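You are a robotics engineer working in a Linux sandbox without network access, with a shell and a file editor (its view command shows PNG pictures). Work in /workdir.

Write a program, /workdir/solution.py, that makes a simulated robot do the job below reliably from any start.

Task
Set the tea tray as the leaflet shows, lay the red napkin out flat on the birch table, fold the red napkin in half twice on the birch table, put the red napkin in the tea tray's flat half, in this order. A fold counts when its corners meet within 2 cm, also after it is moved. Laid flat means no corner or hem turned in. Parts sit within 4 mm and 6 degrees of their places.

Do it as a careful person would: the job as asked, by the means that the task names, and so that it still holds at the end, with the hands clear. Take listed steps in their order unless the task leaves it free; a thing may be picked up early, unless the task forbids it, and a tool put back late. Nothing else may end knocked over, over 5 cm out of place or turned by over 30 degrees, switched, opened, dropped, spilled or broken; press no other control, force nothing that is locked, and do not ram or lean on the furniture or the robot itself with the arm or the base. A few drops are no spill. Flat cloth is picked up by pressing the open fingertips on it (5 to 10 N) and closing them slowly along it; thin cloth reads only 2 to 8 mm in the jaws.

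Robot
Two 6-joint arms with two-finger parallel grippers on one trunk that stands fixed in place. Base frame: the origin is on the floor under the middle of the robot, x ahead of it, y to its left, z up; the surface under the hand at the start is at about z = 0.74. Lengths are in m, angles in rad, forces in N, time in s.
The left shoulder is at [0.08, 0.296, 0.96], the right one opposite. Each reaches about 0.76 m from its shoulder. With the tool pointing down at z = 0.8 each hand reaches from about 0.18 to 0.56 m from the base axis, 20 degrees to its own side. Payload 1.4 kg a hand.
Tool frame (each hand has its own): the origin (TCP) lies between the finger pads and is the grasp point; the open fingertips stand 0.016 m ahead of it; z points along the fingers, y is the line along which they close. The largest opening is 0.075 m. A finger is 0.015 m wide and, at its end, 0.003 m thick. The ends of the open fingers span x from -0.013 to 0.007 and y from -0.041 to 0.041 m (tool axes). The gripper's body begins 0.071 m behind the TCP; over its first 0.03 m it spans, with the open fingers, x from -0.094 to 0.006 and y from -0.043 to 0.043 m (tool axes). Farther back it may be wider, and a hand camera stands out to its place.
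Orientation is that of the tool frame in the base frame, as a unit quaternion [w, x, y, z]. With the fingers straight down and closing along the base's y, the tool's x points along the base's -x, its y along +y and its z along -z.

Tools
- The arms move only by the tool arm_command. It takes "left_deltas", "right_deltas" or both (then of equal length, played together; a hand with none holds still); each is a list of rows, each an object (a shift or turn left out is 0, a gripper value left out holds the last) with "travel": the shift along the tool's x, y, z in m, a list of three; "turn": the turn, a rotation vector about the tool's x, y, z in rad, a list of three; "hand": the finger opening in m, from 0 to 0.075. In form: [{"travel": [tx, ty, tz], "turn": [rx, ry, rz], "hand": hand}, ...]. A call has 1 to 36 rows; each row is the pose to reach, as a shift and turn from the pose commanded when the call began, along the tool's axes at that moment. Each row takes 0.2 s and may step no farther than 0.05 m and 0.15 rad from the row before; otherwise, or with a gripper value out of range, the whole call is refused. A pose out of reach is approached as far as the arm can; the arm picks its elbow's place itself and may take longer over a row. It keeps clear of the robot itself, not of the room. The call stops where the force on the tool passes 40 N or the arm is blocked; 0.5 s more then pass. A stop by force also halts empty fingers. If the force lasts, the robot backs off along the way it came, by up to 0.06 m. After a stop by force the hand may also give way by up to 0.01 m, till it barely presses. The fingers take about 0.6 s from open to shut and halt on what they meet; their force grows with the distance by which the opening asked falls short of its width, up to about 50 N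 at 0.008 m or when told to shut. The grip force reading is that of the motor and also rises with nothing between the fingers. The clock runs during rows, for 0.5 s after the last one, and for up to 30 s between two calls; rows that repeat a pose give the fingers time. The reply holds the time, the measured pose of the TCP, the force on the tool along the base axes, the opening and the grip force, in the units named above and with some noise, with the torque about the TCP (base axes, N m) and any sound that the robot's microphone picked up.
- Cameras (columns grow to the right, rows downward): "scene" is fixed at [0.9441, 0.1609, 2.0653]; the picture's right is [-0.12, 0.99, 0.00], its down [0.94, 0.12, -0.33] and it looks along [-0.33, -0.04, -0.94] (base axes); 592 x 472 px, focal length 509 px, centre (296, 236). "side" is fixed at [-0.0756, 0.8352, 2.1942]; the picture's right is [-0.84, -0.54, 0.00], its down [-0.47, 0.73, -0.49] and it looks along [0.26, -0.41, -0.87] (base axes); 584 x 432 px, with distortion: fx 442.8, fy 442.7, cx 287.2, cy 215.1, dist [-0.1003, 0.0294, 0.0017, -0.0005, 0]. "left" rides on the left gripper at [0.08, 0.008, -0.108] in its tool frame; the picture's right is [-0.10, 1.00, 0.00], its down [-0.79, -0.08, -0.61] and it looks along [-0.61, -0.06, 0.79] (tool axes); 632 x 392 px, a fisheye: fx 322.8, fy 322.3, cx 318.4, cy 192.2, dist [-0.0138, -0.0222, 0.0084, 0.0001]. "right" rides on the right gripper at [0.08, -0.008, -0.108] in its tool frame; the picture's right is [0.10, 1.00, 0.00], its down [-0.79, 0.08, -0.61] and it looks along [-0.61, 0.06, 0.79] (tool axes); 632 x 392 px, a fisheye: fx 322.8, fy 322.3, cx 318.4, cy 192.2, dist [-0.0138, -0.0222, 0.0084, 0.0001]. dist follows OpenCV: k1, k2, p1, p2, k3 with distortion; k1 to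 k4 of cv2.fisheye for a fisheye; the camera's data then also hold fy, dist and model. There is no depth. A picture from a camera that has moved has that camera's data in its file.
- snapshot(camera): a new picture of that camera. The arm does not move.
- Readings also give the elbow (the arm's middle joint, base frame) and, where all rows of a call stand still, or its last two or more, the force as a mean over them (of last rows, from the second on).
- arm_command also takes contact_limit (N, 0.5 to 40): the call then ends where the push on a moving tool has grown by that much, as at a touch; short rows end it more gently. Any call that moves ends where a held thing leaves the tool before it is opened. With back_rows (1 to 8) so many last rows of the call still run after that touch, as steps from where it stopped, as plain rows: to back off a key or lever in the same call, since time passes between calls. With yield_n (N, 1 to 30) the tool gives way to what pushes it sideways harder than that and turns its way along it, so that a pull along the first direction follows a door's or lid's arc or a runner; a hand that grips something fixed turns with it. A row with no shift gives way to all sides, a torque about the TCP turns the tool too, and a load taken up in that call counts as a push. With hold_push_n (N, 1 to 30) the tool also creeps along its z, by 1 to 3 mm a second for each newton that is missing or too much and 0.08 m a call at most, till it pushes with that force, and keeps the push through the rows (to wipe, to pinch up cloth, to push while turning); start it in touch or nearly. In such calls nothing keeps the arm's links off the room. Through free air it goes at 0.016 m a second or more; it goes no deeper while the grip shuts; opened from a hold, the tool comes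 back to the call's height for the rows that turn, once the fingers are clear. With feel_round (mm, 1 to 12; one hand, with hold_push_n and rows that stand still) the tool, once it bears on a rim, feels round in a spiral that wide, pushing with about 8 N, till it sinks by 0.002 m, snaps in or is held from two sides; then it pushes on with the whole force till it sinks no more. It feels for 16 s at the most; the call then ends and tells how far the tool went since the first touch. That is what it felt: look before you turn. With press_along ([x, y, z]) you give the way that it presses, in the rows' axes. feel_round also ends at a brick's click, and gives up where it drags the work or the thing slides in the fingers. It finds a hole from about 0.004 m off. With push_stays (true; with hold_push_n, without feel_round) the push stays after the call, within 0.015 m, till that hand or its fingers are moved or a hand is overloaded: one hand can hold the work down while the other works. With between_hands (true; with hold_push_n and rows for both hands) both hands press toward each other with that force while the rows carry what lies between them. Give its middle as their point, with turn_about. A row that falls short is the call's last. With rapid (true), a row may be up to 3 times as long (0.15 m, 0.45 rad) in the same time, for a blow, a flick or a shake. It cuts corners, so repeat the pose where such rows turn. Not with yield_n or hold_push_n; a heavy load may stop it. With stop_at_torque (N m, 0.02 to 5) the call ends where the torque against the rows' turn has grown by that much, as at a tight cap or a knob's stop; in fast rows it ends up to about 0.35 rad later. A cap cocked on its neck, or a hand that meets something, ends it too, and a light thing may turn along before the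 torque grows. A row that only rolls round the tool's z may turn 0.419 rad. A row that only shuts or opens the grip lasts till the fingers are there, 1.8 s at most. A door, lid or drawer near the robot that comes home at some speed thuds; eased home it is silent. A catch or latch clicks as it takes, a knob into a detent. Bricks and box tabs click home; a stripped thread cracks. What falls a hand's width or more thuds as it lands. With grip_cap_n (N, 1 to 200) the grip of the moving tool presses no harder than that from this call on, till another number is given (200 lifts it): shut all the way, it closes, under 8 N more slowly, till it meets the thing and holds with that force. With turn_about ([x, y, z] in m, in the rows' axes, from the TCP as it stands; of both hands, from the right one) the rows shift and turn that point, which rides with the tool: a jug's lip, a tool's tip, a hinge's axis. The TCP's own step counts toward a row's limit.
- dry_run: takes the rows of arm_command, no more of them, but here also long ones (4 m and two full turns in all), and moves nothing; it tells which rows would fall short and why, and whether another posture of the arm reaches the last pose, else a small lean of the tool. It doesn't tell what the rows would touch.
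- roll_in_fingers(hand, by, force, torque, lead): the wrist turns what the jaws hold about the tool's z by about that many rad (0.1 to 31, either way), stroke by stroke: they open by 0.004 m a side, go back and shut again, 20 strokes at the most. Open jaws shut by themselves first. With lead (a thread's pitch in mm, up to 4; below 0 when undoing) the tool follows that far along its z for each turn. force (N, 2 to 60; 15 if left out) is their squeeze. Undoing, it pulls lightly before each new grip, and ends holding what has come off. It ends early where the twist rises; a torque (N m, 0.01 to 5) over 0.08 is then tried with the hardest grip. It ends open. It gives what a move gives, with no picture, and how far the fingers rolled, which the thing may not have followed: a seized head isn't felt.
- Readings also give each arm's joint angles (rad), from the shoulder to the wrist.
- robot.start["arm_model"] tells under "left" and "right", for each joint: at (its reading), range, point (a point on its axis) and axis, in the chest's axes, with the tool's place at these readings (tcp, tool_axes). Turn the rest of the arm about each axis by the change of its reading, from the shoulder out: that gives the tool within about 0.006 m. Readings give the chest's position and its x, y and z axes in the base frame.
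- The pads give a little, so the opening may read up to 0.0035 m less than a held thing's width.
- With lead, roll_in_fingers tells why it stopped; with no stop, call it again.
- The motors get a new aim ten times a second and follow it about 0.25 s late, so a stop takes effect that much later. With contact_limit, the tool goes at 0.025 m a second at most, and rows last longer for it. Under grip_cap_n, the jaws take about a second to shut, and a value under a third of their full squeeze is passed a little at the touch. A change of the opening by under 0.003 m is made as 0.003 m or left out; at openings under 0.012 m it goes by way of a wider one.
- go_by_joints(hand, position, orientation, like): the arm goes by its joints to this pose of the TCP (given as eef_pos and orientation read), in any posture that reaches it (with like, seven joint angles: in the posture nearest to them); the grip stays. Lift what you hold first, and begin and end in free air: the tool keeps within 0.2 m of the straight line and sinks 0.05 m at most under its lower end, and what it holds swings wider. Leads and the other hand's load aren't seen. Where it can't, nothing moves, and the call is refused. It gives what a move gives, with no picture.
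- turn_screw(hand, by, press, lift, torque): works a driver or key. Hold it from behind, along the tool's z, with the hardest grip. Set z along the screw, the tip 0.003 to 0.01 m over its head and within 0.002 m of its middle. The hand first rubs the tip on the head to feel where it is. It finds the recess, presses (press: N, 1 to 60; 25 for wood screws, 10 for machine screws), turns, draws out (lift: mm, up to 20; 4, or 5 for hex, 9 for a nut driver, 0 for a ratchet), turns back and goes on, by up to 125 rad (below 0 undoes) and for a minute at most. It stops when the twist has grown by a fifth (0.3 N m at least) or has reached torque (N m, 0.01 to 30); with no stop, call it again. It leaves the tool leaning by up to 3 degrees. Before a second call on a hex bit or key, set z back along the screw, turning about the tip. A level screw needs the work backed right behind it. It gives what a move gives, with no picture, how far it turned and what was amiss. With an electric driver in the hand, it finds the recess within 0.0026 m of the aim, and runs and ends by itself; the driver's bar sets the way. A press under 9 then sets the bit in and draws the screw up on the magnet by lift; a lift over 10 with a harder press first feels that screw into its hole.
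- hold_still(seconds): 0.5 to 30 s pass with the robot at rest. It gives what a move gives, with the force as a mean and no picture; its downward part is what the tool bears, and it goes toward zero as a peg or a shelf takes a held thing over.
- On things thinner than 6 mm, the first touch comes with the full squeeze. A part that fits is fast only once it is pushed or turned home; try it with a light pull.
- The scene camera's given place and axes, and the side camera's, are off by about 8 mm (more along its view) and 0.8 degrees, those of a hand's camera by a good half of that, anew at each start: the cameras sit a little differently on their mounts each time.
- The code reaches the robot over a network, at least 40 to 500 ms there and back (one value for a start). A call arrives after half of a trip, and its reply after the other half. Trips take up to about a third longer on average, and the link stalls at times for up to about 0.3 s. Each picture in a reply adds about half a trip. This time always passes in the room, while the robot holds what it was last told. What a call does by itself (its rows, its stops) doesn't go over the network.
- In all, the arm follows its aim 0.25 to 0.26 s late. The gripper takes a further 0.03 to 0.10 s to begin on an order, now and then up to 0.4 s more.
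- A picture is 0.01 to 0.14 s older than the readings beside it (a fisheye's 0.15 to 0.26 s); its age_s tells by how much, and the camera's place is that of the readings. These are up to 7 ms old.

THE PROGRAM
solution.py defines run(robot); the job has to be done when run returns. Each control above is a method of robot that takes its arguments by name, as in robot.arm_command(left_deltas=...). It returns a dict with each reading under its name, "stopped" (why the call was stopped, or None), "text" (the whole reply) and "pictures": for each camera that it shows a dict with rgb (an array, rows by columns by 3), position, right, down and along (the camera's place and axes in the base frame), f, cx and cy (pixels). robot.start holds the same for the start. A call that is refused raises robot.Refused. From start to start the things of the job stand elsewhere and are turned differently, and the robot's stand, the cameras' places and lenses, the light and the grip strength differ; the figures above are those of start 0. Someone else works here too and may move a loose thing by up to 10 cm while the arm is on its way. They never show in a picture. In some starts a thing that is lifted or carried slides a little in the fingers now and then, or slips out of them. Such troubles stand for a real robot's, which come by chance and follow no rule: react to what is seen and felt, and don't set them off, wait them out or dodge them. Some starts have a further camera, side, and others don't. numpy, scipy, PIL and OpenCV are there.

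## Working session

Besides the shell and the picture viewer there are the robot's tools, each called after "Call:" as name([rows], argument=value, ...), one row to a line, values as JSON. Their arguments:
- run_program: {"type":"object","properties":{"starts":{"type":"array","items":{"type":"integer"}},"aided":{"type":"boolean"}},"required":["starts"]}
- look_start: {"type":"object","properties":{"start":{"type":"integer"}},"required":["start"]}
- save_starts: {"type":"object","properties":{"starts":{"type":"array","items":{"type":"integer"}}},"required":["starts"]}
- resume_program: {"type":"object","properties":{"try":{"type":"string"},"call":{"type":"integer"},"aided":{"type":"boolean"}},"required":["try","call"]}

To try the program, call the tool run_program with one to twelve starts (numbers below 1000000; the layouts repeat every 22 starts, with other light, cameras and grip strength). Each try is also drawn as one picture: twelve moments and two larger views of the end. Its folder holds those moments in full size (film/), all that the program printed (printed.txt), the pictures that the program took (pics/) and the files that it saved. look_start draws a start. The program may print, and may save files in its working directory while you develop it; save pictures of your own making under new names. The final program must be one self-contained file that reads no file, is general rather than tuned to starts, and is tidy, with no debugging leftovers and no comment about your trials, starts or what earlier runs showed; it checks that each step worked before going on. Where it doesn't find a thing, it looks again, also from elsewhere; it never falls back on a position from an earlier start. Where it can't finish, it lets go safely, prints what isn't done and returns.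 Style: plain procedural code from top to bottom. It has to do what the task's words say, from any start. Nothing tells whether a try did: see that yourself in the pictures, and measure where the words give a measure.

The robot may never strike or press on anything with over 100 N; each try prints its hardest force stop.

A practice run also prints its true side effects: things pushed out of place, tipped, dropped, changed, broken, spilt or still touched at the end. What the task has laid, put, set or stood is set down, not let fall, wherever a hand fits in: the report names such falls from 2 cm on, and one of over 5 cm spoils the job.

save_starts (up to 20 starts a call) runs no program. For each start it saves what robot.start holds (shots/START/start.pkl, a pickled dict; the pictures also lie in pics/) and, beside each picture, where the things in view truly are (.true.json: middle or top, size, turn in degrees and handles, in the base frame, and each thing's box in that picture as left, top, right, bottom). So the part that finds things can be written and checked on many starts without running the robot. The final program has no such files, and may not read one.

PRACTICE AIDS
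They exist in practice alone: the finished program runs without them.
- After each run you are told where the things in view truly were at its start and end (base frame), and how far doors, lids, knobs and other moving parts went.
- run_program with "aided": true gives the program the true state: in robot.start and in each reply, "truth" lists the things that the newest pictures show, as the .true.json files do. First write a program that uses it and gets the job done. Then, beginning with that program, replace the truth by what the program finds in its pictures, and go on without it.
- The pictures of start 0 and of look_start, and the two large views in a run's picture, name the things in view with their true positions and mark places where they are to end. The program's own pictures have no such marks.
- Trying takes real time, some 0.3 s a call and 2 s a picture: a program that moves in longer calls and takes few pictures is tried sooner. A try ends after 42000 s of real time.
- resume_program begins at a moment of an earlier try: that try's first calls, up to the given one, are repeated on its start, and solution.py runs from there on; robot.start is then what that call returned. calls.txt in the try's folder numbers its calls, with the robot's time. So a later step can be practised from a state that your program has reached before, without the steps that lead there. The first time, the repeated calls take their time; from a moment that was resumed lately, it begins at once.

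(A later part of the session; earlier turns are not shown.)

```bash
cd /workdir && cat src/f_hands.py src/g_lay.py
```

```text
# ---------------------------------------------------------------- planning moves with cloth

PINCH = 0.055                              # the opening from which a pleat is taken up
STROKE = 0.004                             # the opening with which cloth is stroked
STIFFNESS = np.array([340, 350, 350, 35, 18, 12])       # of the joints, in N m per rad
GIVE = 0.00015                             # of the links, in m per N


def fingertips(spot, azimuth, lean, level=0.0):
    """The tool's pose when its fingertips are `level` over a spot of the table."""
    axes = tool(azimuth, lean)
    return pose((spot[0], spot[1], TABLE_Z + level) - axes @ (np.clip(0.04 * lean, -0.006, 0.007), 0, TIP), axes)


TURNS, LEANS = (values.ravel() * DEG for values in np.meshgrid(np.arange(0, 360, 15), np.r_[-30:41:10, 48]))
SLIDING = 2 * np.maximum(np.abs(LEANS) - 12 * DEG, 0) ** 2       # the fault of fingers that slide as they press
BODY_POINTS = np.vstack([HAND_POINTS[HAND_POINTS[:, 2] < -0.02], box_corners((-0.08, -0.005), (-0.035, 0.035), (-0.2,))])
# Balls (x, y, z, radius) that hold a hand and its camera.
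HAND_BALLS = np.vstack([(-0.003, 0, 0.002, 0.016), (-0.012, 0, -0.025, 0.025), (-0.028, 0, -0.052, 0.033),
                        np.c_[box_corners((-0.022, -0.066), (-0.018, 0.018), (-0.095,)), [0.032] * 4],
                        (-0.044, 0, -0.13, 0.045), (0.025, 0, -0.12, 0.015), (0.05, 0, -0.12, 0.015), (0.088, 0, -0.118, 0.025)])


def arm_balls(w, hand, frames):
    """Balls that hold an arm from its elbow on, for each of many tool poses: their middles and radii."""
    arm = w["arms"][hand]
    swing, lift, elbow, bend = solve_joints(arm, frames).T[:4, :, None]
    out, pitch = np.c_[toward(arm["signs"][0] * swing[:, 0]), 0 * swing], bend + lift + elbow - np.pi / 2
    wrist = at_each(frames, arm["wrist"][None])[:, 0]
    knuckle = wrist - arm["link"] * (np.cos(pitch) * out - np.sin(pitch) * UP)
    elbow = (arm["base"] + arm["shoulder"][0] * out + arm["shoulder"][2] * UP
             + arm["upper"] * (np.sin(lift) * out + np.cos(lift) * UP))
    links = np.concatenate([np.linspace(elbow, knuckle, 6, axis=1), np.linspace(wrist, knuckle, 2, False, axis=1)], 1)
    return np.concatenate([links, at_each(frames, HAND_BALLS[:, :3])], 1), np.r_[[0.048] * 8, HAND_BALLS[:, 3]]


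def apart_marks(w, frames):
    """Marks for how far the arms keep apart, with each of the left one's tool poses and each of the right one's."""
    (left, radii), (right, _) = (arm_balls(w, hand, np.array(frames[hand])) for hand in HANDS)
    gaps = cdist(left.reshape(-1, 3), right.reshape(-1, 3)).reshape(len(left), len(radii), len(right), len(radii))
    return ((gaps - radii).min(3) - radii[:, None]).min(1) / 0.025 - 0.7


def pose_marks(w, hand, frames):
    """Marks for tool poses: 1 where the arm is well within its range and clear of things, below 0 where it isn't."""
    points = at_each(frames, BODY_POINTS)
    x, y, z = np.moveaxis(apply(inverse(on_table(w["places"]["table"])), points), -1, 0)
    leaflet, bench = np.max([-x, -0.18 - y, z - 0.28], 0).min(-1), np.maximum(y + TABLE[1] + 0.08, z - 0.2).min(-1)
    gaps = np.min([clearance(w, points), plate_clearance(points), leaflet, bench], 0)
    return np.minimum(np.minimum(joint_room(w, hand, frames) / 0.12, gaps / 0.012), 1)


TIP_POSES = np.array([fingertips((0, 0), turn + np.pi / 2, lean, -TABLE_Z) for turn, lean in zip(TURNS, LEANS)])


def tool_choices(w, hand, spot, closing=0.0, level=0.0, roll=(0, 0, 0), which=slice(None)):
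    """Poses with the fingertips on a spot, for each lean and each turn from a closing direction; and their marks."""
    frames = pose(np.r_[spot, TABLE_Z + level], rot(roll) @ rot(closing * UP)) @ TIP_POSES[which]
    return frames, pose_marks(w, hand, frames) - 0.3 * LEANS[which] ** 2


def stances(w, spots, closings, faults, level=0.0, roll=(0, 0, 0)):
    """The likeliest of each hand's tool choices, given their faults: indices, poses, and a mark for each pair.

    A hand with no spot stays where it is.
    """
    indices, frames, marks = {}, {}, {}
    for hand in HANDS:
        indices[hand], frames[hand], marks[hand] = np.zeros(1, int), aim(w, hand)[None], np.ones(1)
        if hand in spots:
            which = np.flatnonzero(faults[hand] < 1)
            poses, worth = tool_choices(w, hand, spots[hand], closings[hand], level, roll, which)
            best = np.argsort(faults[hand][which] - worth)[:max(1, min(40, np.sum(worth > 0)))]
            indices[hand], frames[hand], marks[hand] = which[best], poses[best], worth[best]
    return indices, frames, np.minimum(np.minimum.outer(marks["left"], marks["right"]), apart_marks(w, frames))


def reaching(w, hand, target):
    """A pose in the air, with the fingers pointed farther outward if the arm needs that."""
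    tip = apply(target, UP * TIP)
    axis = unit(np.cross(tip - w["arms"][hand]["base"], UP))
    pitches = np.arange(0, 80, 5) * DEG
    poses = np.tile(pose(-tip) @ target, (len(pitches), 1, 1))
    poses[:, :3] = Rotation.from_rotvec(pitches[:, None] * axis).as_matrix() @ poses[:, :3]
    poses[:, :3, 3] += tip
    return poses[(pose_marks(w, hand, poses) - 0.5 * pitches).argmax()]


def routes_of(w, starts, ends, turn, trail, steps):
    """Poses that take the hands from `starts` to `ends`, turning round each other by `turn`.

    A step is the share of the way, a shift along `trail` and a rise.
    """
    first, last = (np.mean([frame[:3, 3] for frame in frames.values()], 0) for frames in (starts, ends))
    return {hand: [starts[hand]] + [reaching(
        w, hand, pose(first + share * (last - first) + np.r_[ahead * trail, up], rot(share * turn * UP))
        @ between(pose(-first) @ starts[hand], inverse(pose(last, rot(turn * UP))) @ ends[hand], share))
        for share, ahead, up in steps] for hand in starts}


def route_mark(w, routes):
    """A mark for moving one or both hands through their lists of poses."""
    count = max(map(len, routes.values()))
    apart_mark = np.diag(apart_marks(w, {hand: routes.get(hand, [aim(w, hand)] * count) for hand in HANDS})).min()
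    return min(apart_mark, *(pose_marks(w, hand, np.array(route)).min() for hand, route in routes.items()))


def plan_carry(w, spots, closings, choices, strictness, level=0.008):
    """The best way to take cloth at `spots` (one per hand) and bring it to one of `choices`.

    A choice is its worth, the hands' spots and closing directions at the end, the cloth's turn, the direction in
    which it trails, the rotation vector by which the fingers are then tilted, and the steps of the route.
    `strictness` weighs the left and the right hand's keeping to their closing directions, and not twisting the cloth.
    Returns a mark and the routes.
    """
    askew = {hand: weight * wrapped(TURNS, np.pi) ** 2 + SLIDING for hand, weight in zip(HANDS, strictness)}
    twisted = strictness[2] * wrapped(TURNS - TURNS[:, None]) ** 2 + 0.05 * (LEANS - LEANS[:, None]) ** 2
    taken, firsts, taking = stances(w, spots, closings, askew)
    pairs = np.argwhere(taking > 0)
    best = (-np.inf, None)
    for worth, ends, directions, turn, trail, tilt, steps in sorted(choices, key=lambda choice: -choice[0]):
        if not len(pairs) or worth + taking.max() <= best[0]:
            break
        faults = {hand: (hand in spots) * (askew[hand][:, None] + twisted)[taken[hand]] for hand in HANDS}
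        laid, lasts, laying = stances(w, ends, directions, {hand: faults[hand].min(0) for hand in ends}, level, tilt)
        left, right = (faults[hand][:, laid[hand]][pairs[:, side]] for side, hand in enumerate(HANDS))
        worths = worth - (left[:, :, None] + right[:, None]) / 2
        hopes = worths + np.minimum(taking[taking > 0][:, None, None], np.where(laying > 0, laying, -np.inf))
        for _ in range(3):
            pair, *last = where = np.unravel_index(hopes.argmax(), hopes.shape)
            if hopes[where] <= best[0]:
                break
            routes = routes_of(w, *({hand: frames[hand][picks[HANDS.index(hand)]] for hand in spots}
                                    for frames, picks in ((firsts, pairs[pair]), (lasts, last))), turn, trail, steps)
            mark = route_mark(w, routes)
            if mark > 0 and min(hopes[where], worths[where] + mark) > best[0]:
                best = (min(hopes[where], worths[where] + mark), routes)
            alike = [abs(wrapped(TURNS[taken[hand][pairs[:, side]]] - TURNS[taken[hand][pairs[pair, side]]])) < 0.8
                     for side, hand in enumerate(HANDS)]
            hopes[alike[0] & alike[1]] = -np.inf
    return best


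def plan_slide(w, paths, closings=None):
    """The best routes for sliding fingertips through lists of spots on the table, and a mark for them.

    `closings` gives the direction in which the fingers are to close at each spot.
    """
    count, frames, marks = max(map(len, paths.values())), {}, {}
    faults = SLIDING / 2 + 0.1 * LEANS ** 2 + bool(closings) * wrapped(TURNS, np.pi) ** 2
    for hand in HANDS:
        frames[hand], marks[hand] = np.tile(aim(w, hand), (count, 1, 1, 1)), np.ones(1)
        if hand in paths:
            poses, worths = zip(*(tool_choices(w, hand, *stop) for stop in zip(paths[hand], closings or [0] * count)))
            worth = np.min(worths, 0)
            worth = np.where(worth > -0.1, 0.1 * worth + np.minimum(worth, 0.5) - faults, -np.inf)
            best = np.argsort(-worth)[:60]
            frames[hand], marks[hand] = np.array(poses)[:, best], worth[best]
    gaps = np.min([apart_marks(w, {hand: frames[hand][stop] for hand in HANDS}) for stop in range(count)], 0)
    pairs = np.minimum(np.where(gaps > 0, gaps, -np.inf), np.minimum.outer(*marks.values())) + 0.01 * np.add.outer(*marks.values())
    picks = dict(zip(HANDS, np.unravel_index(pairs.argmax(), pairs.shape)))
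    return pairs.max(), {hand: list(frames[hand][:, picks[hand]]) for hand in paths}


def go_high(w, targets, width, level=TRAVEL_Z):
    """Take hands to their poses by the high route: together, or one by one where they might meet. True if they are there."""
    for way in ((1, 0, 0), (0, 1, 0.5), (1, 1, 1), None):
        routes = {hand: high_route(w, hand, target, level) for hand, target in targets.items()}
        turns = [list(routes)]
        if len(routes) > 1:
            marks = np.minimum(apart_marks(w, {hand: [aim(w, hand)] + routes[hand] for hand in HANDS}), 2)
            orders = [np.diag(marks), np.r_[marks[:, 0], marks[-1]], np.r_[marks[0], marks[:, -1]]]
            turns = [turns, [["left"], ["right"]], [["right"], ["left"]]][np.argmax([order.mean() for order in orders])]
        if all([move_hands(w, {hand: routes[hand] for hand in turn}, grips={hand: width for hand in turn}, rest=1)
                for turn in turns]):
            return True
        for hand in targets if way else ():
            outward = np.multiply(way, (1, np.sign(w["arms"][hand]["base"][1]), 1))
            move(w, hand, shifted(aim(w, hand), 0.04 * outward), speed=0.08)
    return False


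# ---------------------------------------------------------------- handling cloth

def settle(w, hands=HANDS):
    come_to_rest(w)
    w["commanded"].update({hand: read_pose(w, hand) for hand in hands})


def tip_of(frame):
    return apply(frame, UP * TIP)


def has_cloth(w, hand):
    return 0.0009 < opening(w, hand) < 0.02


def cloth_shift(w, view, red, spot):
    """How far the cloth round a spot lies from where a map has it, as a picture shows it; also how well that fits."""
    xs, ys = map_axes(w)
    row, column = int((spot[0] - xs[0]) / CELL), int((spot[1] - ys[0]) / CELL)
    seen = np.pad(red_map(w, view), 100)[row + 60:row + 141, column + 60:column + 141]
    known = np.pad(red, 100)[row + 35:row + 166, column + 35:column + 166]
    fits = cv2.matchTemplate(known, seen, cv2.TM_CCORR) / max(1, np.abs(seen).sum())
    shifts = -grid((25 * CELL, CELL), (25 * CELL, CELL))
    best = np.argmax(fits.ravel() - np.linalg.norm(shifts, axis=1))
    return shifts[best], fits.ravel()[best]


def hover(w, targets, red, width, smooth=False):
    """Bring the fingertips over their poses on the cloth. Returns the poses as corrected by a look, or None if the
    cloth isn't as the map has it. A `smooth` napkin's outline tells each hand exactly where it is."""
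    if not go_high(w, {hand: shifted(target, 0.06 * UP) for hand, target in targets.items()}, width):
        return None
    come_to_rest(w)
    targets, hems = dict(targets), hems_of(napkin_outline(w, red))
    for hand, target in targets.items():
        view = look(w, hand, *[hems] * smooth)
        shift, fits = cloth_shift(w, view, red, tip_of(target))
        print("  cloth shift", hand, np.round(shift * 1000), round(float(fits), 2), round(overlap(w, view, red), 2))  #DBG
        if fits < 0.7 or smooth and overlap(w, view, red) < 0.6:
            return None
        targets[hand] = target if smooth else shifted(target, np.r_[shift, 0])
    for level in (0.025, 0.011)[:1 + smooth]:
        if not move_hands(w, {hand: [shifted(target, level * UP)] for hand, target in targets.items()}, 0.04):
            return None
        settle(w, targets)
    return targets


def overlap(w, view, red):
    """The share of the napkin, in a picture or on a map, on which the two agree."""
    seen = red_map(w, view)
    either = (seen * red != 0) & (np.maximum(seen, red) > 0)
    return np.sum(either & (seen == red)) / max(1, either.sum())


def pressing(w, hand, frame, force):
    """The pose to ask for so that fingertips that touch the table in a pose press straight down on it."""
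    arm = w["arms"][hand]
    q = solve_joints(arm, frame)
    heights = np.array([tip_of(forward(arm, q + step)[0])[2] for step in 1e-4 * np.eye(7, 6)])
    bent = forward(arm, q - force * (heights[:6] - heights[6]) / 1e-4 / STIFFNESS)[0]
    return shifted(bent @ inverse(forward(arm, q)[0]) @ frame, -GIVE * force * UP)


def press(w, targets, force):
    """Press fingertips on the cloth, from just over it. Returns the poses in which they touch it."""
    touching, slid = dict(targets), {hand: 0 * UP for hand in targets}
    print("  above", {hand[0]: np.round((tip_of(hand_pose(w, hand)) - tip_of(targets[hand])) * 1000, 1) for hand in targets})  #DBG
    for push in (force / 2, force, force):
        move_hands(w, {hand: [shifted(pressing(w, hand, frame, push), -slid[hand])] for hand, frame in touching.items()},
                   0.03, rest=2)
        for hand, frame in touching.items():
            off = tip_of(hand_pose(w, hand)) - tip_of(frame)
            touching[hand] = shifted(frame, (off[2] + GIVE * push) * UP)
            slid[hand] = slid[hand] + off * (0.7, 0.7, 0)
        print("  press", {hand[0]: (np.round((tip_of(hand_pose(w, hand)) - tip_of(targets[hand])) * 1000, 1), w["reading"][hand + "_ft_force"][2], round(float(np.arcsin(hand_pose(w, hand)[2, 1]) / DEG), 1)) for hand in targets})  #DBG
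    return touching


def pinch(w, targets, force):
    """Press open fingertips on the cloth and close them slowly along it. Returns each hand's pressing pose and its
< truncated lines 266-331 >
...or hand, route in routes.items()}, red, width)
    if not targets or not move_hands(w, {hand: [shifted(targets[hand], 0.006 * UP)] for hand in routes}, 0.04):
        return False
    for hand, route in routes.items():
        lagging = route[:-1] + [shifted(route[-1], 0.01 * unit(route[-1][:3, 3] - route[-2][:3, 3]))]
        routes[hand] = [shifted(step, (aim(w, hand) - route[0])[:3, 3]) for step in lagging]
    length = sum(max(apart(*route[leg:leg + 2])[0] for route in routes.values()) for leg in range(len(lagging) - 1))
    paths = rows_along(routes, max(0.04, length / 5))
    done = play(w, {hand: routes[hand][:1] * 7 + path[:29] for hand, path in paths.items()}, hold_push_n=3)
    withdraw(w, list(routes), width)
    return done


def span(w, where):
    return np.subtract(*(apply(where(w, hand), UP * TIP) for hand in HANDS))


def pull_taut(w, routes, lag):
    """Part the hands till the cloth holds them back by `lag`; returns the routes, kept that far apart."""
    settle(w)
    for _ in range(7):
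        step = 0.007 * unit(span(w, aim))
        move_hands(w, {hand: [shifted(aim(w, hand), side * step)] for hand, side in zip(HANDS, (1, -1))}, 0.05, rest=3)
        if np.linalg.norm(span(w, aim)) - np.linalg.norm(span(w, hand_pose)) > lag or not holding(w, HANDS):
            break
    planned = np.subtract(*(apply(routes[hand][-1], UP * TIP) for hand in HANDS))
    step = (unit(planned) * np.linalg.norm(span(w, aim)) - planned) / 2
    print("  taut", _, np.round(np.linalg.norm([span(w, aim), span(w, hand_pose), planned], axis=1) * 1000))  #DBG
    return {hand: [shifted(frame, side * step) for frame in routes[hand]] for hand, side in zip(HANDS, (1, -1))}


def holding(w, hands):
    return all(has_cloth(w, hand) for hand in hands)


def carry(w, routes, speed, lag=0):
    """Follow routes with the cloth, pulling it taut at their highest step. True if it was held all the way.

    If it slips from one hand, the other still lays it down.
    """
    top = 1 + max(range(len(routes["left" if "left" in routes else "right"])),
                  key=lambda index: round(min(apply(route[index], UP * TIP)[2] for route in routes.values()), 2) + index * 1e-4)
    done = move_hands(w, {hand: route[1:top] for hand, route in routes.items()}, speed, rest=2)
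    routes = {hand: route[top:] for hand, route in routes.items()}
    if lag and holding(w, routes):
        routes = pull_taut(w, routes, lag)
    shot(w, "hang", list(routes))  #DBG
    for _ in range(3):
        if move_hands(w, routes, 0.8 * speed, rest=2):
            return done and holding(w, routes)
        done, routes = False, {hand: route[-1:] for hand, route in routes.items()}
    return False


# ---------------------------------------------------------------- laying the napkin flat

MIDDLE = -0.295                            # the napkin is worked on this far from the table's middle line
LAYING = [(0.1, 0, 0.05), (0.4, 0.1, 0.16), (0.7, 0.2, 0.23), (1, 0.31, 0.255), (1, 0.23, 0.18), (1, 0.15, 0.1),
          (1, 0.075, 0.035), (1, 0, 0)]


def table_spot(w, ahead, aside):
    """A spot given by its distance from the table's near edge and from its middle line."""
    return apply(on_table(w["places"]["table"]), (ahead - TABLE[0], aside, 0))[:2]


def table_coords(w, spots):
    """The distances of spots from the table's near edge and from its middle line."""
    return turned(np.asarray(spots) - w["places"]["table"][:2], -w["places"]["table"][2]) + (TABLE[0], 0)


def rim_of(middle, angle, halves):
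    """Points round a rectangle."""
    points = grid((1, 0.25), (1, 0.25))
    return middle + turned(points[np.abs(points).max(1) == 1] * halves, angle)


def free_room(w, spots):
    """How far some spots keep from the tray, the drying board and the leaflet; and from the table's edges."""
    tray, board, table = (turned(spots - w["places"][name][:2], -w["places"][name][2]) for name in ("tray", "board", "table"))
    things = [np.max(np.abs(tray) - TRAY, -1), np.max(np.abs(board) - BOARD, -1), np.max((0, -0.18) - table, -1)]
    return np.min(things), np.min(np.array(TABLE) - np.abs(table))


def crease_spots(middle, across, reach):
    """The hands' spots on a line: the left hand's to the left, as seen along the direction `across`."""
    return {hand: middle + side * reach * toward(across + np.pi / 2) for hand, side in zip(HANDS, (1, -1))}


def taking_mark(w, spots, closing):
    """How well the hands can pinch the cloth at their spots, closing in a direction."""
    askew = {hand: (hand in spots) * (30 * wrapped(TURNS, np.pi) ** 2 + SLIDING) for hand in HANDS}
    which, _, marks = stances(w, spots, {hand: closing for hand in spots}, askew)
    return np.max(marks - np.add.outer(*(askew[hand][which[hand]] for hand in HANDS)) / 2)


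def tipped(trail, angle):
    """The rotation vector that tilts fingers which point down toward a direction."""
    return angle * np.cross(np.r_[toward(trail), 0], UP)


def plan_lay(w, spots, closings):
    """The best way to hang the napkin up by spots on two opposite hems, whichever hand takes which, and to draw it over
    the table toward the near edge: a mark and the routes."""
    plans, ahead = [], w["places"]["table"][2]
    for hands in (HANDS, HANDS[::-1]):
        taken = dict(zip(hands, spots))
        turn = wrapped(ahead - bearing(taken["left"] - taken["right"]) + np.pi / 2)
        choices = [(-0.3 * (hands != HANDS) - 3 * abs(aside) - 0.3 * abs(tip_over),
                    crease_spots(table_spot(w, 0.035, MIDDLE + aside), ahead, SIDE / 2 - 0.015),
                    {hand: ahead for hand in HANDS}, turn, toward(ahead), tipped(ahead, tip_over), LAYING)
                   for aside, tip_over in grid((0.02, 0.02), (30 * DEG, 15 * DEG))]
        plans.append(plan_carry(w, taken, dict(zip(hands, closings)), choices, (4, 4, 1), 0.032))
    return max(plans, key=lambda plan: plan[0])


def lay_by_hem(w, red, routes):
    """Hang the napkin up and draw it down onto the table. False if it couldn't be taken."""
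    if not take_cloth(w, red, routes, 7):
        return False
    along = unit(routes["left"][-1][:3, 3] - routes["right"][-1][:3, 3])
    slack = {hand: route[:1] + [shifted(step, -0.02 * side * along) for step in route[1:]]
             for (hand, route), side in zip(sorted(routes.items()), (1, -1))}
    carry(w, slack, 0.15, 0.014)
    shot(w, "laid", HANDS)  #DBG
    withdraw(w, HANDS, 0.03)
    return True


def full_square(outline):
    """The corners that the napkin would have if all of its outline that isn't turned in stayed where it is."""
    def corners_of(x):
        return x[:2] + np.array([(0, 0), (1, 0), (1, 1), (0, 1)]) @ toward(x[2:]) * SIDE

    def misfit(x):
        gaps = beyond(corners_of(x), outline) / 0.003
        return np.r_[np.where(gaps > 0, gaps / 2, np.tanh(gaps / 2)), (x[3] - x[2] - np.pi / 2) / DEG / 2]

    corners = four_corners(outline)
    starts = [np.r_[corner, angle, angle + np.pi / 2] for corner, side in zip(corners, bearing(sides_of(corners)))
              for angle in (side, side - 8 * DEG)]
    return corners_of(min((least_squares(misfit, start, max_nfev=30) for start in starts), key=lambda found: found.cost).x)


def is_flat(outline):
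    """Whether an outline is that of the whole napkin: four full, straight hems that end in sharp corners."""
    corners = four_corners(outline)
    sharp = corner_marks(outline)[0][(tips_of(outline)[:, None] + np.arange(-4, 5)) % len(outline)].max(1)
    return (max(cdist(corners, outline).min(1).max(), np.abs(beyond(corners, outline)).max()) < 0.0135
            and sharp.min() > 0.16 and np.linalg.norm(sides_of(corners), axis=1).min() > SIDE - 0.011)


def near_side(w, outline):
    """The left and the right end of the side that is nearest to the robot."""
    points = full_square(outline) if area_of(outline) > 0.75 * SIDE ** 2 else outline
    ahead, aside = table_coords(w, points).T
    return np.array([points[np.argmax(side * aside - 1.2 * ahead)] for side in (1, -1)])


def spread(w, red, outline):
    """Draw a heap out by the near corner on its roomier side."""
    marks, inward = corner_marks(outline)
    ahead, aside = table_coords(w, outline).T
    side = np.sign(MIDDLE - aside.mean())
    corner = max(likely_corners(outline), key=lambda index: marks[index] + 8 * (side * aside[index] - ahead[index]))
    path = [outline[corner] + 0.028 * toward(inward[corner]), table_spot(w, 0.075, MIDDLE - 0.025 + 0.17 * side)]
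    slide(w, red, [{hand: path} for hand in HANDS])


def push_over_edge(w, red, outline, depth, back):
    """With a hand near each side, `depth` behind the near hem, stretch the napkin and slide that hem over the table's
    edge, where what is turned under falls open. With `back`, draw it up again."""
    ends, options = near_side(w, outline), []
    along = unit(ends[0] - ends[1])
    behind, aside = cross(outline - ends.mean(0), along), (outline - ends.mean(0)) @ along
    for depth in depth - np.array([0, 0.02, 0.04]):
        sides = aside[np.abs(behind - min(depth, 0.7 * behind.max())) < 0.004]
        sides = np.array([sides.max() - 0.04, sides.min() + 0.04])
        stretch = np.clip(0.12 - (sides[0] - sides[1]) / 2, 0.005, 0.03)
        options.append({hand: [ends.mean(0) + side * along + depth * turned(along, -np.pi / 2)]
                        + [table_spot(w, ahead, MIDDLE + side + sign * stretch) for ahead in [0.03] + back * [depth + 0.04]]
                        for hand, side, sign in zip(HANDS, sides, (1, -1))})
    return slide(w, red, options)


def draw_up(w, red, outline, dip):
    """Take the napkin near its far side, let `dip` of its length down over the table's edge, and draw it up again."""
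    ahead, aside = table_coords(w, outline).T
    far = ahead[np.abs(aside - aside.mean()) < 0.045]
    far, corners = far[far > ahead.mean()].min(), four_corners(outline)
    askew = wrapped(bearing(sides_of(corners)[np.argmax((corners + sides_of(corners) / 2)[:, 0])]), np.pi / 2)
    askew *= area_of(outline) > 0.7 * SIDE ** 2
    paths = [[table_spot(w, far - inset, aside.mean()), table_spot(w, max(0.04, min(far, SIDE - dip if dip else far) - inset), aside.mean()),
              table_spot(w, min(SIDE + 0.03, far + 0.115) - inset, MIDDLE + 0.02)] for inset in (0.055, 0.08, 0.105)]
    slide(w, red, [{"right": path} for path in paths], [np.pi / 2 + askew, np.pi / 2, np.pi / 2])


def lay_by_best_hem(w, red, outline, hems, inset):
    """Lay the napkin by one of `hems`, each a mark and two indices of its outline. False if none could be taken.

    The fingers take the hems on either side of it, clear of the corners, whose tips would stay bent.
    """
    best = (-np.inf, None)
    for mark, first, second in hems[:4]:
        stretches = outline[(np.array([[first], [second]]) + np.outer((-1, 1), np.arange(12, 39))) % len(outline)]
        closings = bearing(stretches[:, -1] - stretches[:, 0])
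        worth, routes = plan_lay(w, stretches.mean(1) + inset * toward(closings + (-np.pi / 2, np.pi / 2)), closings)
        print("  hem", round(mark, 2), np.round(table_coords(w, outline[[first, second]]), 2).tolist(), round(worth, 2), routes and describe(routes))  #DBG
        if routes:
            best = max(best, (max(worth, -1) + 4 * mark, routes), key=lambda plan: plan[0])
    return bool(best[1]) and lay_by_hem(w, red, best[1])


def shift_napkin(w, red, outline, middle, turn):
    """Slide the napkin till its middle is at a spot, and turn it, with a hand on each side."""
    corners = four_corners(outline)
    centre, way = corners.mean(0), middle - corners.mean(0)
    side = np.argmax(sides_of(corners)[:, 1])
    along = sides_of(corners)[side] / 2 - 0.04 * unit(sides_of(corners)[side])
    lead = np.clip(cross(unit(along), way) / 0.15, -0.3, 0.3) * sides_of(corners)[(side + 1) % 4]
    slide(w, red, [{hand: [centre + spot, middle + turned(spot, turn)]
                    for hand, spot in zip(HANDS, (lead + share * along, lead - share * along))} for share in (1, 0.7)])


def shake_out(w, red, spot):
    """Lift the napkin by its top layer at a spot, so that its folds fall open, and draw it down again."""
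    trails = w["places"]["table"][2] + np.array([-45, 45]) * DEG
    choices = [(0, table_spot(w, 0.09, MIDDLE - 0.15 * np.sin(trail)), trail) for trail in trails]
    steps = [(0.1, 0, 0.05), (0.5, 0.12, 0.2), (1, 0.24, 0.3), (1, 0.12, 0.15), (1, 0, 0)]
    _, routes = max((plan_carry(w, {hand: spot}, {hand: 0}, [(worth, {hand: end}, {hand: 0}, 0, toward(trail), 0 * UP, steps)
                                                             for worth, end, trail in choices], (0, 0, 0.3), 0.015)
                     for hand in HANDS), key=lambda plan: plan[0])
    print("  shake", round(_, 2), routes and describe(routes))  #DBG
    if routes and take_cloth(w, red, routes, 6):
        carry(w, routes, 0.15)
        withdraw(w, list(routes), 0.03)


def lay_flat(w):
    """Lay the napkin out till it is flat. Returns its map and its outline."""
    done = []
    for _ in range(24):
        red, outline = see_napkin(w)
        area, square = area_of(outline) / SIDE ** 2, full_square(outline)
        square = square[np.argsort(square[:, 0])]
        lacks = cdist(square, outline).min(1)
        since = done[len(done) - done[::-1].index("lay"):] if "lay" in done else done
        overhangs, far_side_flat = table_coords(w, outline)[:, 0].min() < 0.004, area > 0.68 and lacks[2:].max() < 0.016
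        shot(w, "flat", w["fixed"][:1]); checkpoint(w, "flat%d" % _); corners = four_corners(outline)  #DBG
        print("FLAT", done[-1:], round(area, 3), np.round(np.linalg.norm(sides_of(corners), axis=1) * 1000), np.round(cdist(corners, outline).min(1) * 1000), round(np.abs(beyond(corners, outline)).max() * 1000), "lacks", np.round(lacks * 1000))  #DBG
        if not overhangs and is_flat(outline):
            return red, outline
        if done[-1:] == ["push"] or done[-1:] == ["lay"] and far_side_flat:
            draw_up(w, red, outline, 0.12 + 0.035 * since.count("dip"))
            done.append("dip")
        elif overhangs and done[-1:] != ["spread"] and done[-3:] != ["draw"] * 3:
            draw_up(w, red, outline, 0)
            done.append("draw")
        elif area < 0.42 and "spread" not in since[-2:]:
            spread(w, red, outline)
            done.append("spread")
        elif far_side_flat and since.count("push") < 2:
            push_over_edge(w, red, outline, 0.085, False)
            done.append("push")
        elif done[-1:] in (["comb"], ["draw"], ["dip"]):
            laid = lay_by_best_hem(w, red, outline, likely_hems(outline), 0.015 + 0.006 * ("miss" in since))
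            done.append("lay" if laid else "miss")
        else:
            push_over_edge(w, red, outline, 0.12, True)
            done.append("comb")
    raise RuntimeError("the napkin could not be laid flat")
```

```bash
cd /workdir && cat src/h_fold.py src/z_run.py
```

```text
# ---------------------------------------------------------------- folding

BITE = 0.018                               # a pleat reaches this far up between the fingers
HANG = SIDE / 2 - BITE                     # how far the hems hang below the fingertips
RIDGE = 0.061                              # for the second fold, the first crease's middle is lifted this high,
RIDGE_INSET = 0.039                        # and the ridge is taken this far from the hems
TWO_LAYERS = 0.0017                        # a pleat of two layers reads thicker than this


def lifted_to(far):
    """Steps that lift cloth by its crease till it hangs free, and carry it to `far` from where it is to end."""
    high = HANG + 0.035
    return [(0, 0, 0.4 * high), (0, 0, 0.8 * high)] + [(share, share * far, high) for share in (0.25, 0.5, 0.75, 1)]


def first_fold_places(w):
    """Ways to lay the first fold: the crease is drawn toward the robot's left, and some way on so that no hem stays
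    rolled under. Each is (worth, the crease's middle, the direction across it, trailing sign, tip-over, steps)."""
    steps = lifted_to(0.2) + [(1, 0.19, HANG + 0.01), (1, 0.12, 0.075), (1, 0.055, 0.01), (1, 0, 0)]
    places = []
    for ahead, aside, across in grid((0.08, 0.02), (0.09, 0.03), (15 * DEG, 15 * DEG)) + (0.16, -0.25, -60 * DEG):
        middle = table_spot(w, ahead, aside)
        things, edges = free_room(w, rim_of(middle + 0.04 * toward(across), across, (SIDE / 4 + 0.04, SIDE / 2)))
        if things > 0.005 and edges > -0.07:
            spots = {"left": middle - (SIDE / 4 - 0.011) * toward(across),
                     "right": middle + (SIDE / 4 - RIDGE_INSET) * toward(across)}
            worth = 1.5 * taking_mark(w, spots, across + np.pi / 2)
            worth += 0.5 * aside - 5 * max(0, 0.025 - things) - 3 * max(0, 0.01 - edges)
            places.append((worth, middle - (SIDE / 4 - BITE) * toward(across), across, 1, 35 * DEG, steps))
    return places


def second_fold_places(w):
    """Ways to lay the second fold: it is drawn up over the table's near edge, which sweeps all four layers back."""
    places = []
    for ahead, aside, across, tip_over in grid((0.03, 0.015), (0.06, 0.03), (15 * DEG, 15 * DEG), (20 * DEG, 20 * DEG)):
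        ahead, across, tip_over = ahead + 0.15, across + 15 * DEG, tip_over + 10 * DEG
        crease = table_spot(w, ahead, aside - 0.24)
        things, edges = free_room(w, rim_of(crease - (SIDE / 4 - BITE) * toward(across), across, (SIDE / 4, SIDE / 4)))
        behind = min(0.045 + SIDE / 4 * np.sin(across), table_spot(w, 0, aside - 0.24)[0] - PLATE[0] - 0.022)
        far = (ahead + behind) / np.cos(across)
        if things > 0.01 and behind > 0.02 + SIDE / 4 * np.sin(across):
            worth = 0.2 * tip_over - across + 2 * aside - 10 * max(0, 0.005 - edges) - 5 * max(0, 0.04 - things)
            corner = crease + 0.05 * toward(across + np.pi / 2)
            worth += min(0.4, taking_mark(w, {"left": corner}, across + 135 * DEG))
            steps = lifted_to(far) + [(1, far, HANG - 0.03), (1, 0.02, 0.02), (1, 0, 0)]
            places.append((worth, crease, across, -1, tip_over, steps))
    return places


def middle_line(middles, first, inset):
    """The hands' spots on the line from the middle of a side to the middle of the opposite one."""
    left, right = middles[first], middles[first - 2]
    along = unit(left - right)
    return {"left": left - inset[0] * along, "right": right + inset[1] * along}


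def plan_fold(w, lines, places):
    """The best way to fold along one of `lines` (the hands' spots on it) onto one of `places`: a mark and the routes."""
    plans = []
    for spots in lines:
        along = spots["left"] - spots["right"]
        closing, reach = bearing(along) - np.pi / 2, np.linalg.norm(along) / 2
        choices = [(worth, crease_spots(middle, across, reach), {hand: across for hand in HANDS},
                    wrapped(across - closing), sign * toward(across), tipped(across, sign * tip_over), steps)
                   for worth, middle, across, sign, tip_over, steps in places]
        plans.append(plan_carry(w, spots, {hand: closing for hand in HANDS}, choices, (30, 30, 3)))
    return max(plans, key=lambda plan: plan[0])


def lay_crease(w, routes, lag):
    """Lay a held crease down with both halves trailing, and let go."""
    carry(w, routes, 0.1, lag)
    w["trail"] = unit(tip_of(routes["left"][-2]) - tip_of(routes["left"][-1]))[:2]
    shot(w, "laid", HANDS)  #DBG
    let_down(w, HANDS, w["trail"])


def plan_first_fold(w, middles):
    return plan_fold(w, [middle_line(middles, first, (0.018, 0.018)) for first in range(4)], first_fold_places(w))


def first_fold(w, red, outline):
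    """Fold the flat napkin by the middles of two opposite hems; if they are hard to reach, only move it nearer.

    True if it was lifted.
    """
    mark, routes = plan_first_fold(w, side_middles(outline))
    print("  fold", round(mark, 2), routes and describe(routes))  #DBG
    if not routes:
        askew = wrapped(bearing(sides_of(four_corners(outline))[0]) - w["places"]["table"][2], np.pi / 2)
        shift_napkin(w, red, outline, table_spot(w, SIDE / 2 + 0.02, MIDDLE + 0.03), -askew)
    if not routes or not take_cloth(w, red, routes, 8, smooth=True):
        return False
    lay_crease(w, routes, 0.012)
    return True


def creased_side(w, outline):
    """Which side of the folded napkin is the crease that the hands last held."""
    middles = side_middles(outline)
    return np.argmin(unit(middles - middles.mean(0)) @ w["trail"])


def second_fold(w, red, outline, inset):
    """Fold the halved napkin across. Fingers pressed on its open side would take up the top layer only, so the left
    hand lifts the middle of the crease, `inset` from it, and the right one takes the ridge that this raises in both layers.

    Returns the thickness of what the left hand took up, or None if it didn't get that far.
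    """
    line = middle_line(side_middles(outline), creased_side(w, outline), (inset, RIDGE_INSET))
    mark, routes = plan_fold(w, [line], second_fold_places(w))
    print("  fold", round(mark, 2), routes and describe(routes))  #DBG
    targets = routes and hover(w, {hand: route[0] for hand, route in routes.items()}, red, PINCH, True)
    if not targets:
        return None
    left, right = (targets[hand] for hand in HANDS)
    along = unit(tip_of(right) - tip_of(left))
    move(w, "right", shifted(right, 0.06 * UP + 0.03 * along), speed=0.08, grip=0.045)
    pressed = pinch(w, {"left": left}, 9)
    thickness = opening(w, "left")
    if thickness < TWO_LAYERS:
        unpinch(w, pressed)
        withdraw(w, HANDS)
        return thickness
    move(w, "left", shifted(left, RIDGE * UP + 0.008 * along), speed=0.05, rest=2)
    shot(w, "ridge", ["right"])  #DBG
    ridge = shifted(right, 0.007 * UP - 0.008 * along)
    move(w, "right", shifted(ridge, 0.03 * UP + 0.01 * along), shifted(ridge, 0.004 * UP), speed=0.05)
    settle(w, ["right"])
    move(w, "right", ridge, speed=0.03, rest=2)
    for width in (0.022, 0.01, 0, 0):
        play(w, {"right": [ridge]}, {"right": width})
    shot(w, "took", ["right"])  #DBG
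    lay_crease(w, routes, 0)
    return thickness


# ---------------------------------------------------------------- putting the napkin in the tray

def tray_places(w, inward, inset, high):
    """Ways to draw the folded napkin by its closed corner over the tray's near right corner into the flat half."""
    tray = w["places"]["tray"]
    trail = tray[2] - 135 * DEG
    steps = [(0, 0, 0.5 * high), (0.3, 0.08, high), (1, 0.27, high), (1, 0.2, high), (1, 0.1, 0.7 * high), (1, 0.03, 0.02), (1, 0, 0)]
    places = []
    for short in (0, 0.008, 0.016):
        corner = apply(on_table(tray), (TRAY_INSIDE[0] - 0.014 - short, INSERT_EDGE - 0.014 - short, 0))[:2]
        places += [(-20 * short - 0.3 * np.linalg.norm(tilt), {"left": corner + inset * toward(trail)}, {"left": trail + np.pi / 2},
                    wrapped(trail - inward), toward(trail), tilt, steps)
                   for tilt in (tipped(trail + np.pi / 2, angle * DEG) for angle in (0, 15, 30))]
    return places


def closed_corner(w, corners):
    """Which corner of the twice folded napkin is the middle of the cloth."""
    return np.argmin(unit(corners - corners.mean(0)) @ turned(w["trail"], np.pi / 4))


def put_in_tray(w, red, outline, inset=0.025, high=0.07, force=5):
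    corners = four_corners(outline)
    closed = closed_corner(w, corners)
    inward = unit(corners[closed - 2] - corners[closed])
    mark, routes = plan_carry(w, {"left": corners[closed] + inset * inward}, {"left": bearing(inward) + np.pi / 2},
                              tray_places(w, bearing(inward), inset, high), (30, 30, 3), TRAY_FLOOR + 0.005)
    print("  to tray", round(mark, 2), routes and describe(routes))  #DBG
    if not routes or not take_cloth(w, red, routes, force, OPEN, True):
        return False
    shot(w, "taken", ["left"])  #DBG
    done = carry(w, routes, 0.08)
    shot(w, "laid", ["left"])  #DBG
    withdraw(w, ["left"], 0.035)
    return done


# ---------------------------------------------------------------- the job

def is_folded(outline, lengths, leeway):
    """Whether an outline has four straight sides, each at most a little longer than its share of `lengths`."""
    corners = four_corners(outline)
    spare = np.sort(np.linalg.norm(sides_of(corners), axis=1)) - np.array(lengths) * SIDE
    return np.abs(beyond(corners, outline)).max() < leeway and -2.5 * leeway < spare.min() and spare.max() < 0.8 * leeway


def is_half(outline):
    return is_folded(outline, (0.5, 0.5, 1, 1), 0.014)


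def is_quarter(outline):
    return is_folded(outline, (0.5, 0.5, 0.5, 0.5), 0.016)


def open_again(w, red, outline):
    """Undo folds that came out badly, by the top layer on the side away from the last crease."""
    area, corners, tips = area_of(outline) / SIDE ** 2, four_corners(outline), tips_of(outline)
    crease = creased_side(w, outline)
    if 0.42 < area < 0.65 and lay_by_best_hem(w, red, outline, [(1, tips[crease - 2], tips[crease - 1])], 0.02):
        return
    if area < 0.65:
        closed = closed_corner(w, corners)
        shake_out(w, red, corners[closed - 2] + 0.05 * unit(corners[closed] - corners[closed - 2]))


def fold_once(w):
    """Lay the napkin flat and fold it in half. Returns its map and its outline."""
    for _ in range(6):
        if first_fold(w, *lay_flat(w)):
            red, outline = see_napkin(w)
            tell(w, "fold1", outline)  #DBG
            if is_half(outline):
                return red, outline
            open_again(w, red, outline)
    raise RuntimeError("the napkin could not be folded in half")


def fold_twice(w):
    """Lay the napkin flat and fold it in half twice. Returns its map and its outline."""
    for _ in range(4):
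        (red, outline), inset = fold_once(w), 0.011
        for _ in range(4):
            thickness = second_fold(w, red, outline, inset)
            red, outline = see_napkin(w)
            tell(w, "fold2", outline)  #DBG
            if not is_half(outline):
                break
            if thickness is not None:
                inset += -0.003 if thickness > 0.0009 else 0.004
        if is_quarter(outline):
            return red, outline
        open_again(w, red, outline)
    raise RuntimeError("the napkin could not be folded a second time")


def run(robot):
    w = make_world(robot)
    set_tray(w, calibrate(w))
    put_in_tray(w, *fold_twice(w))
    park(w)
```

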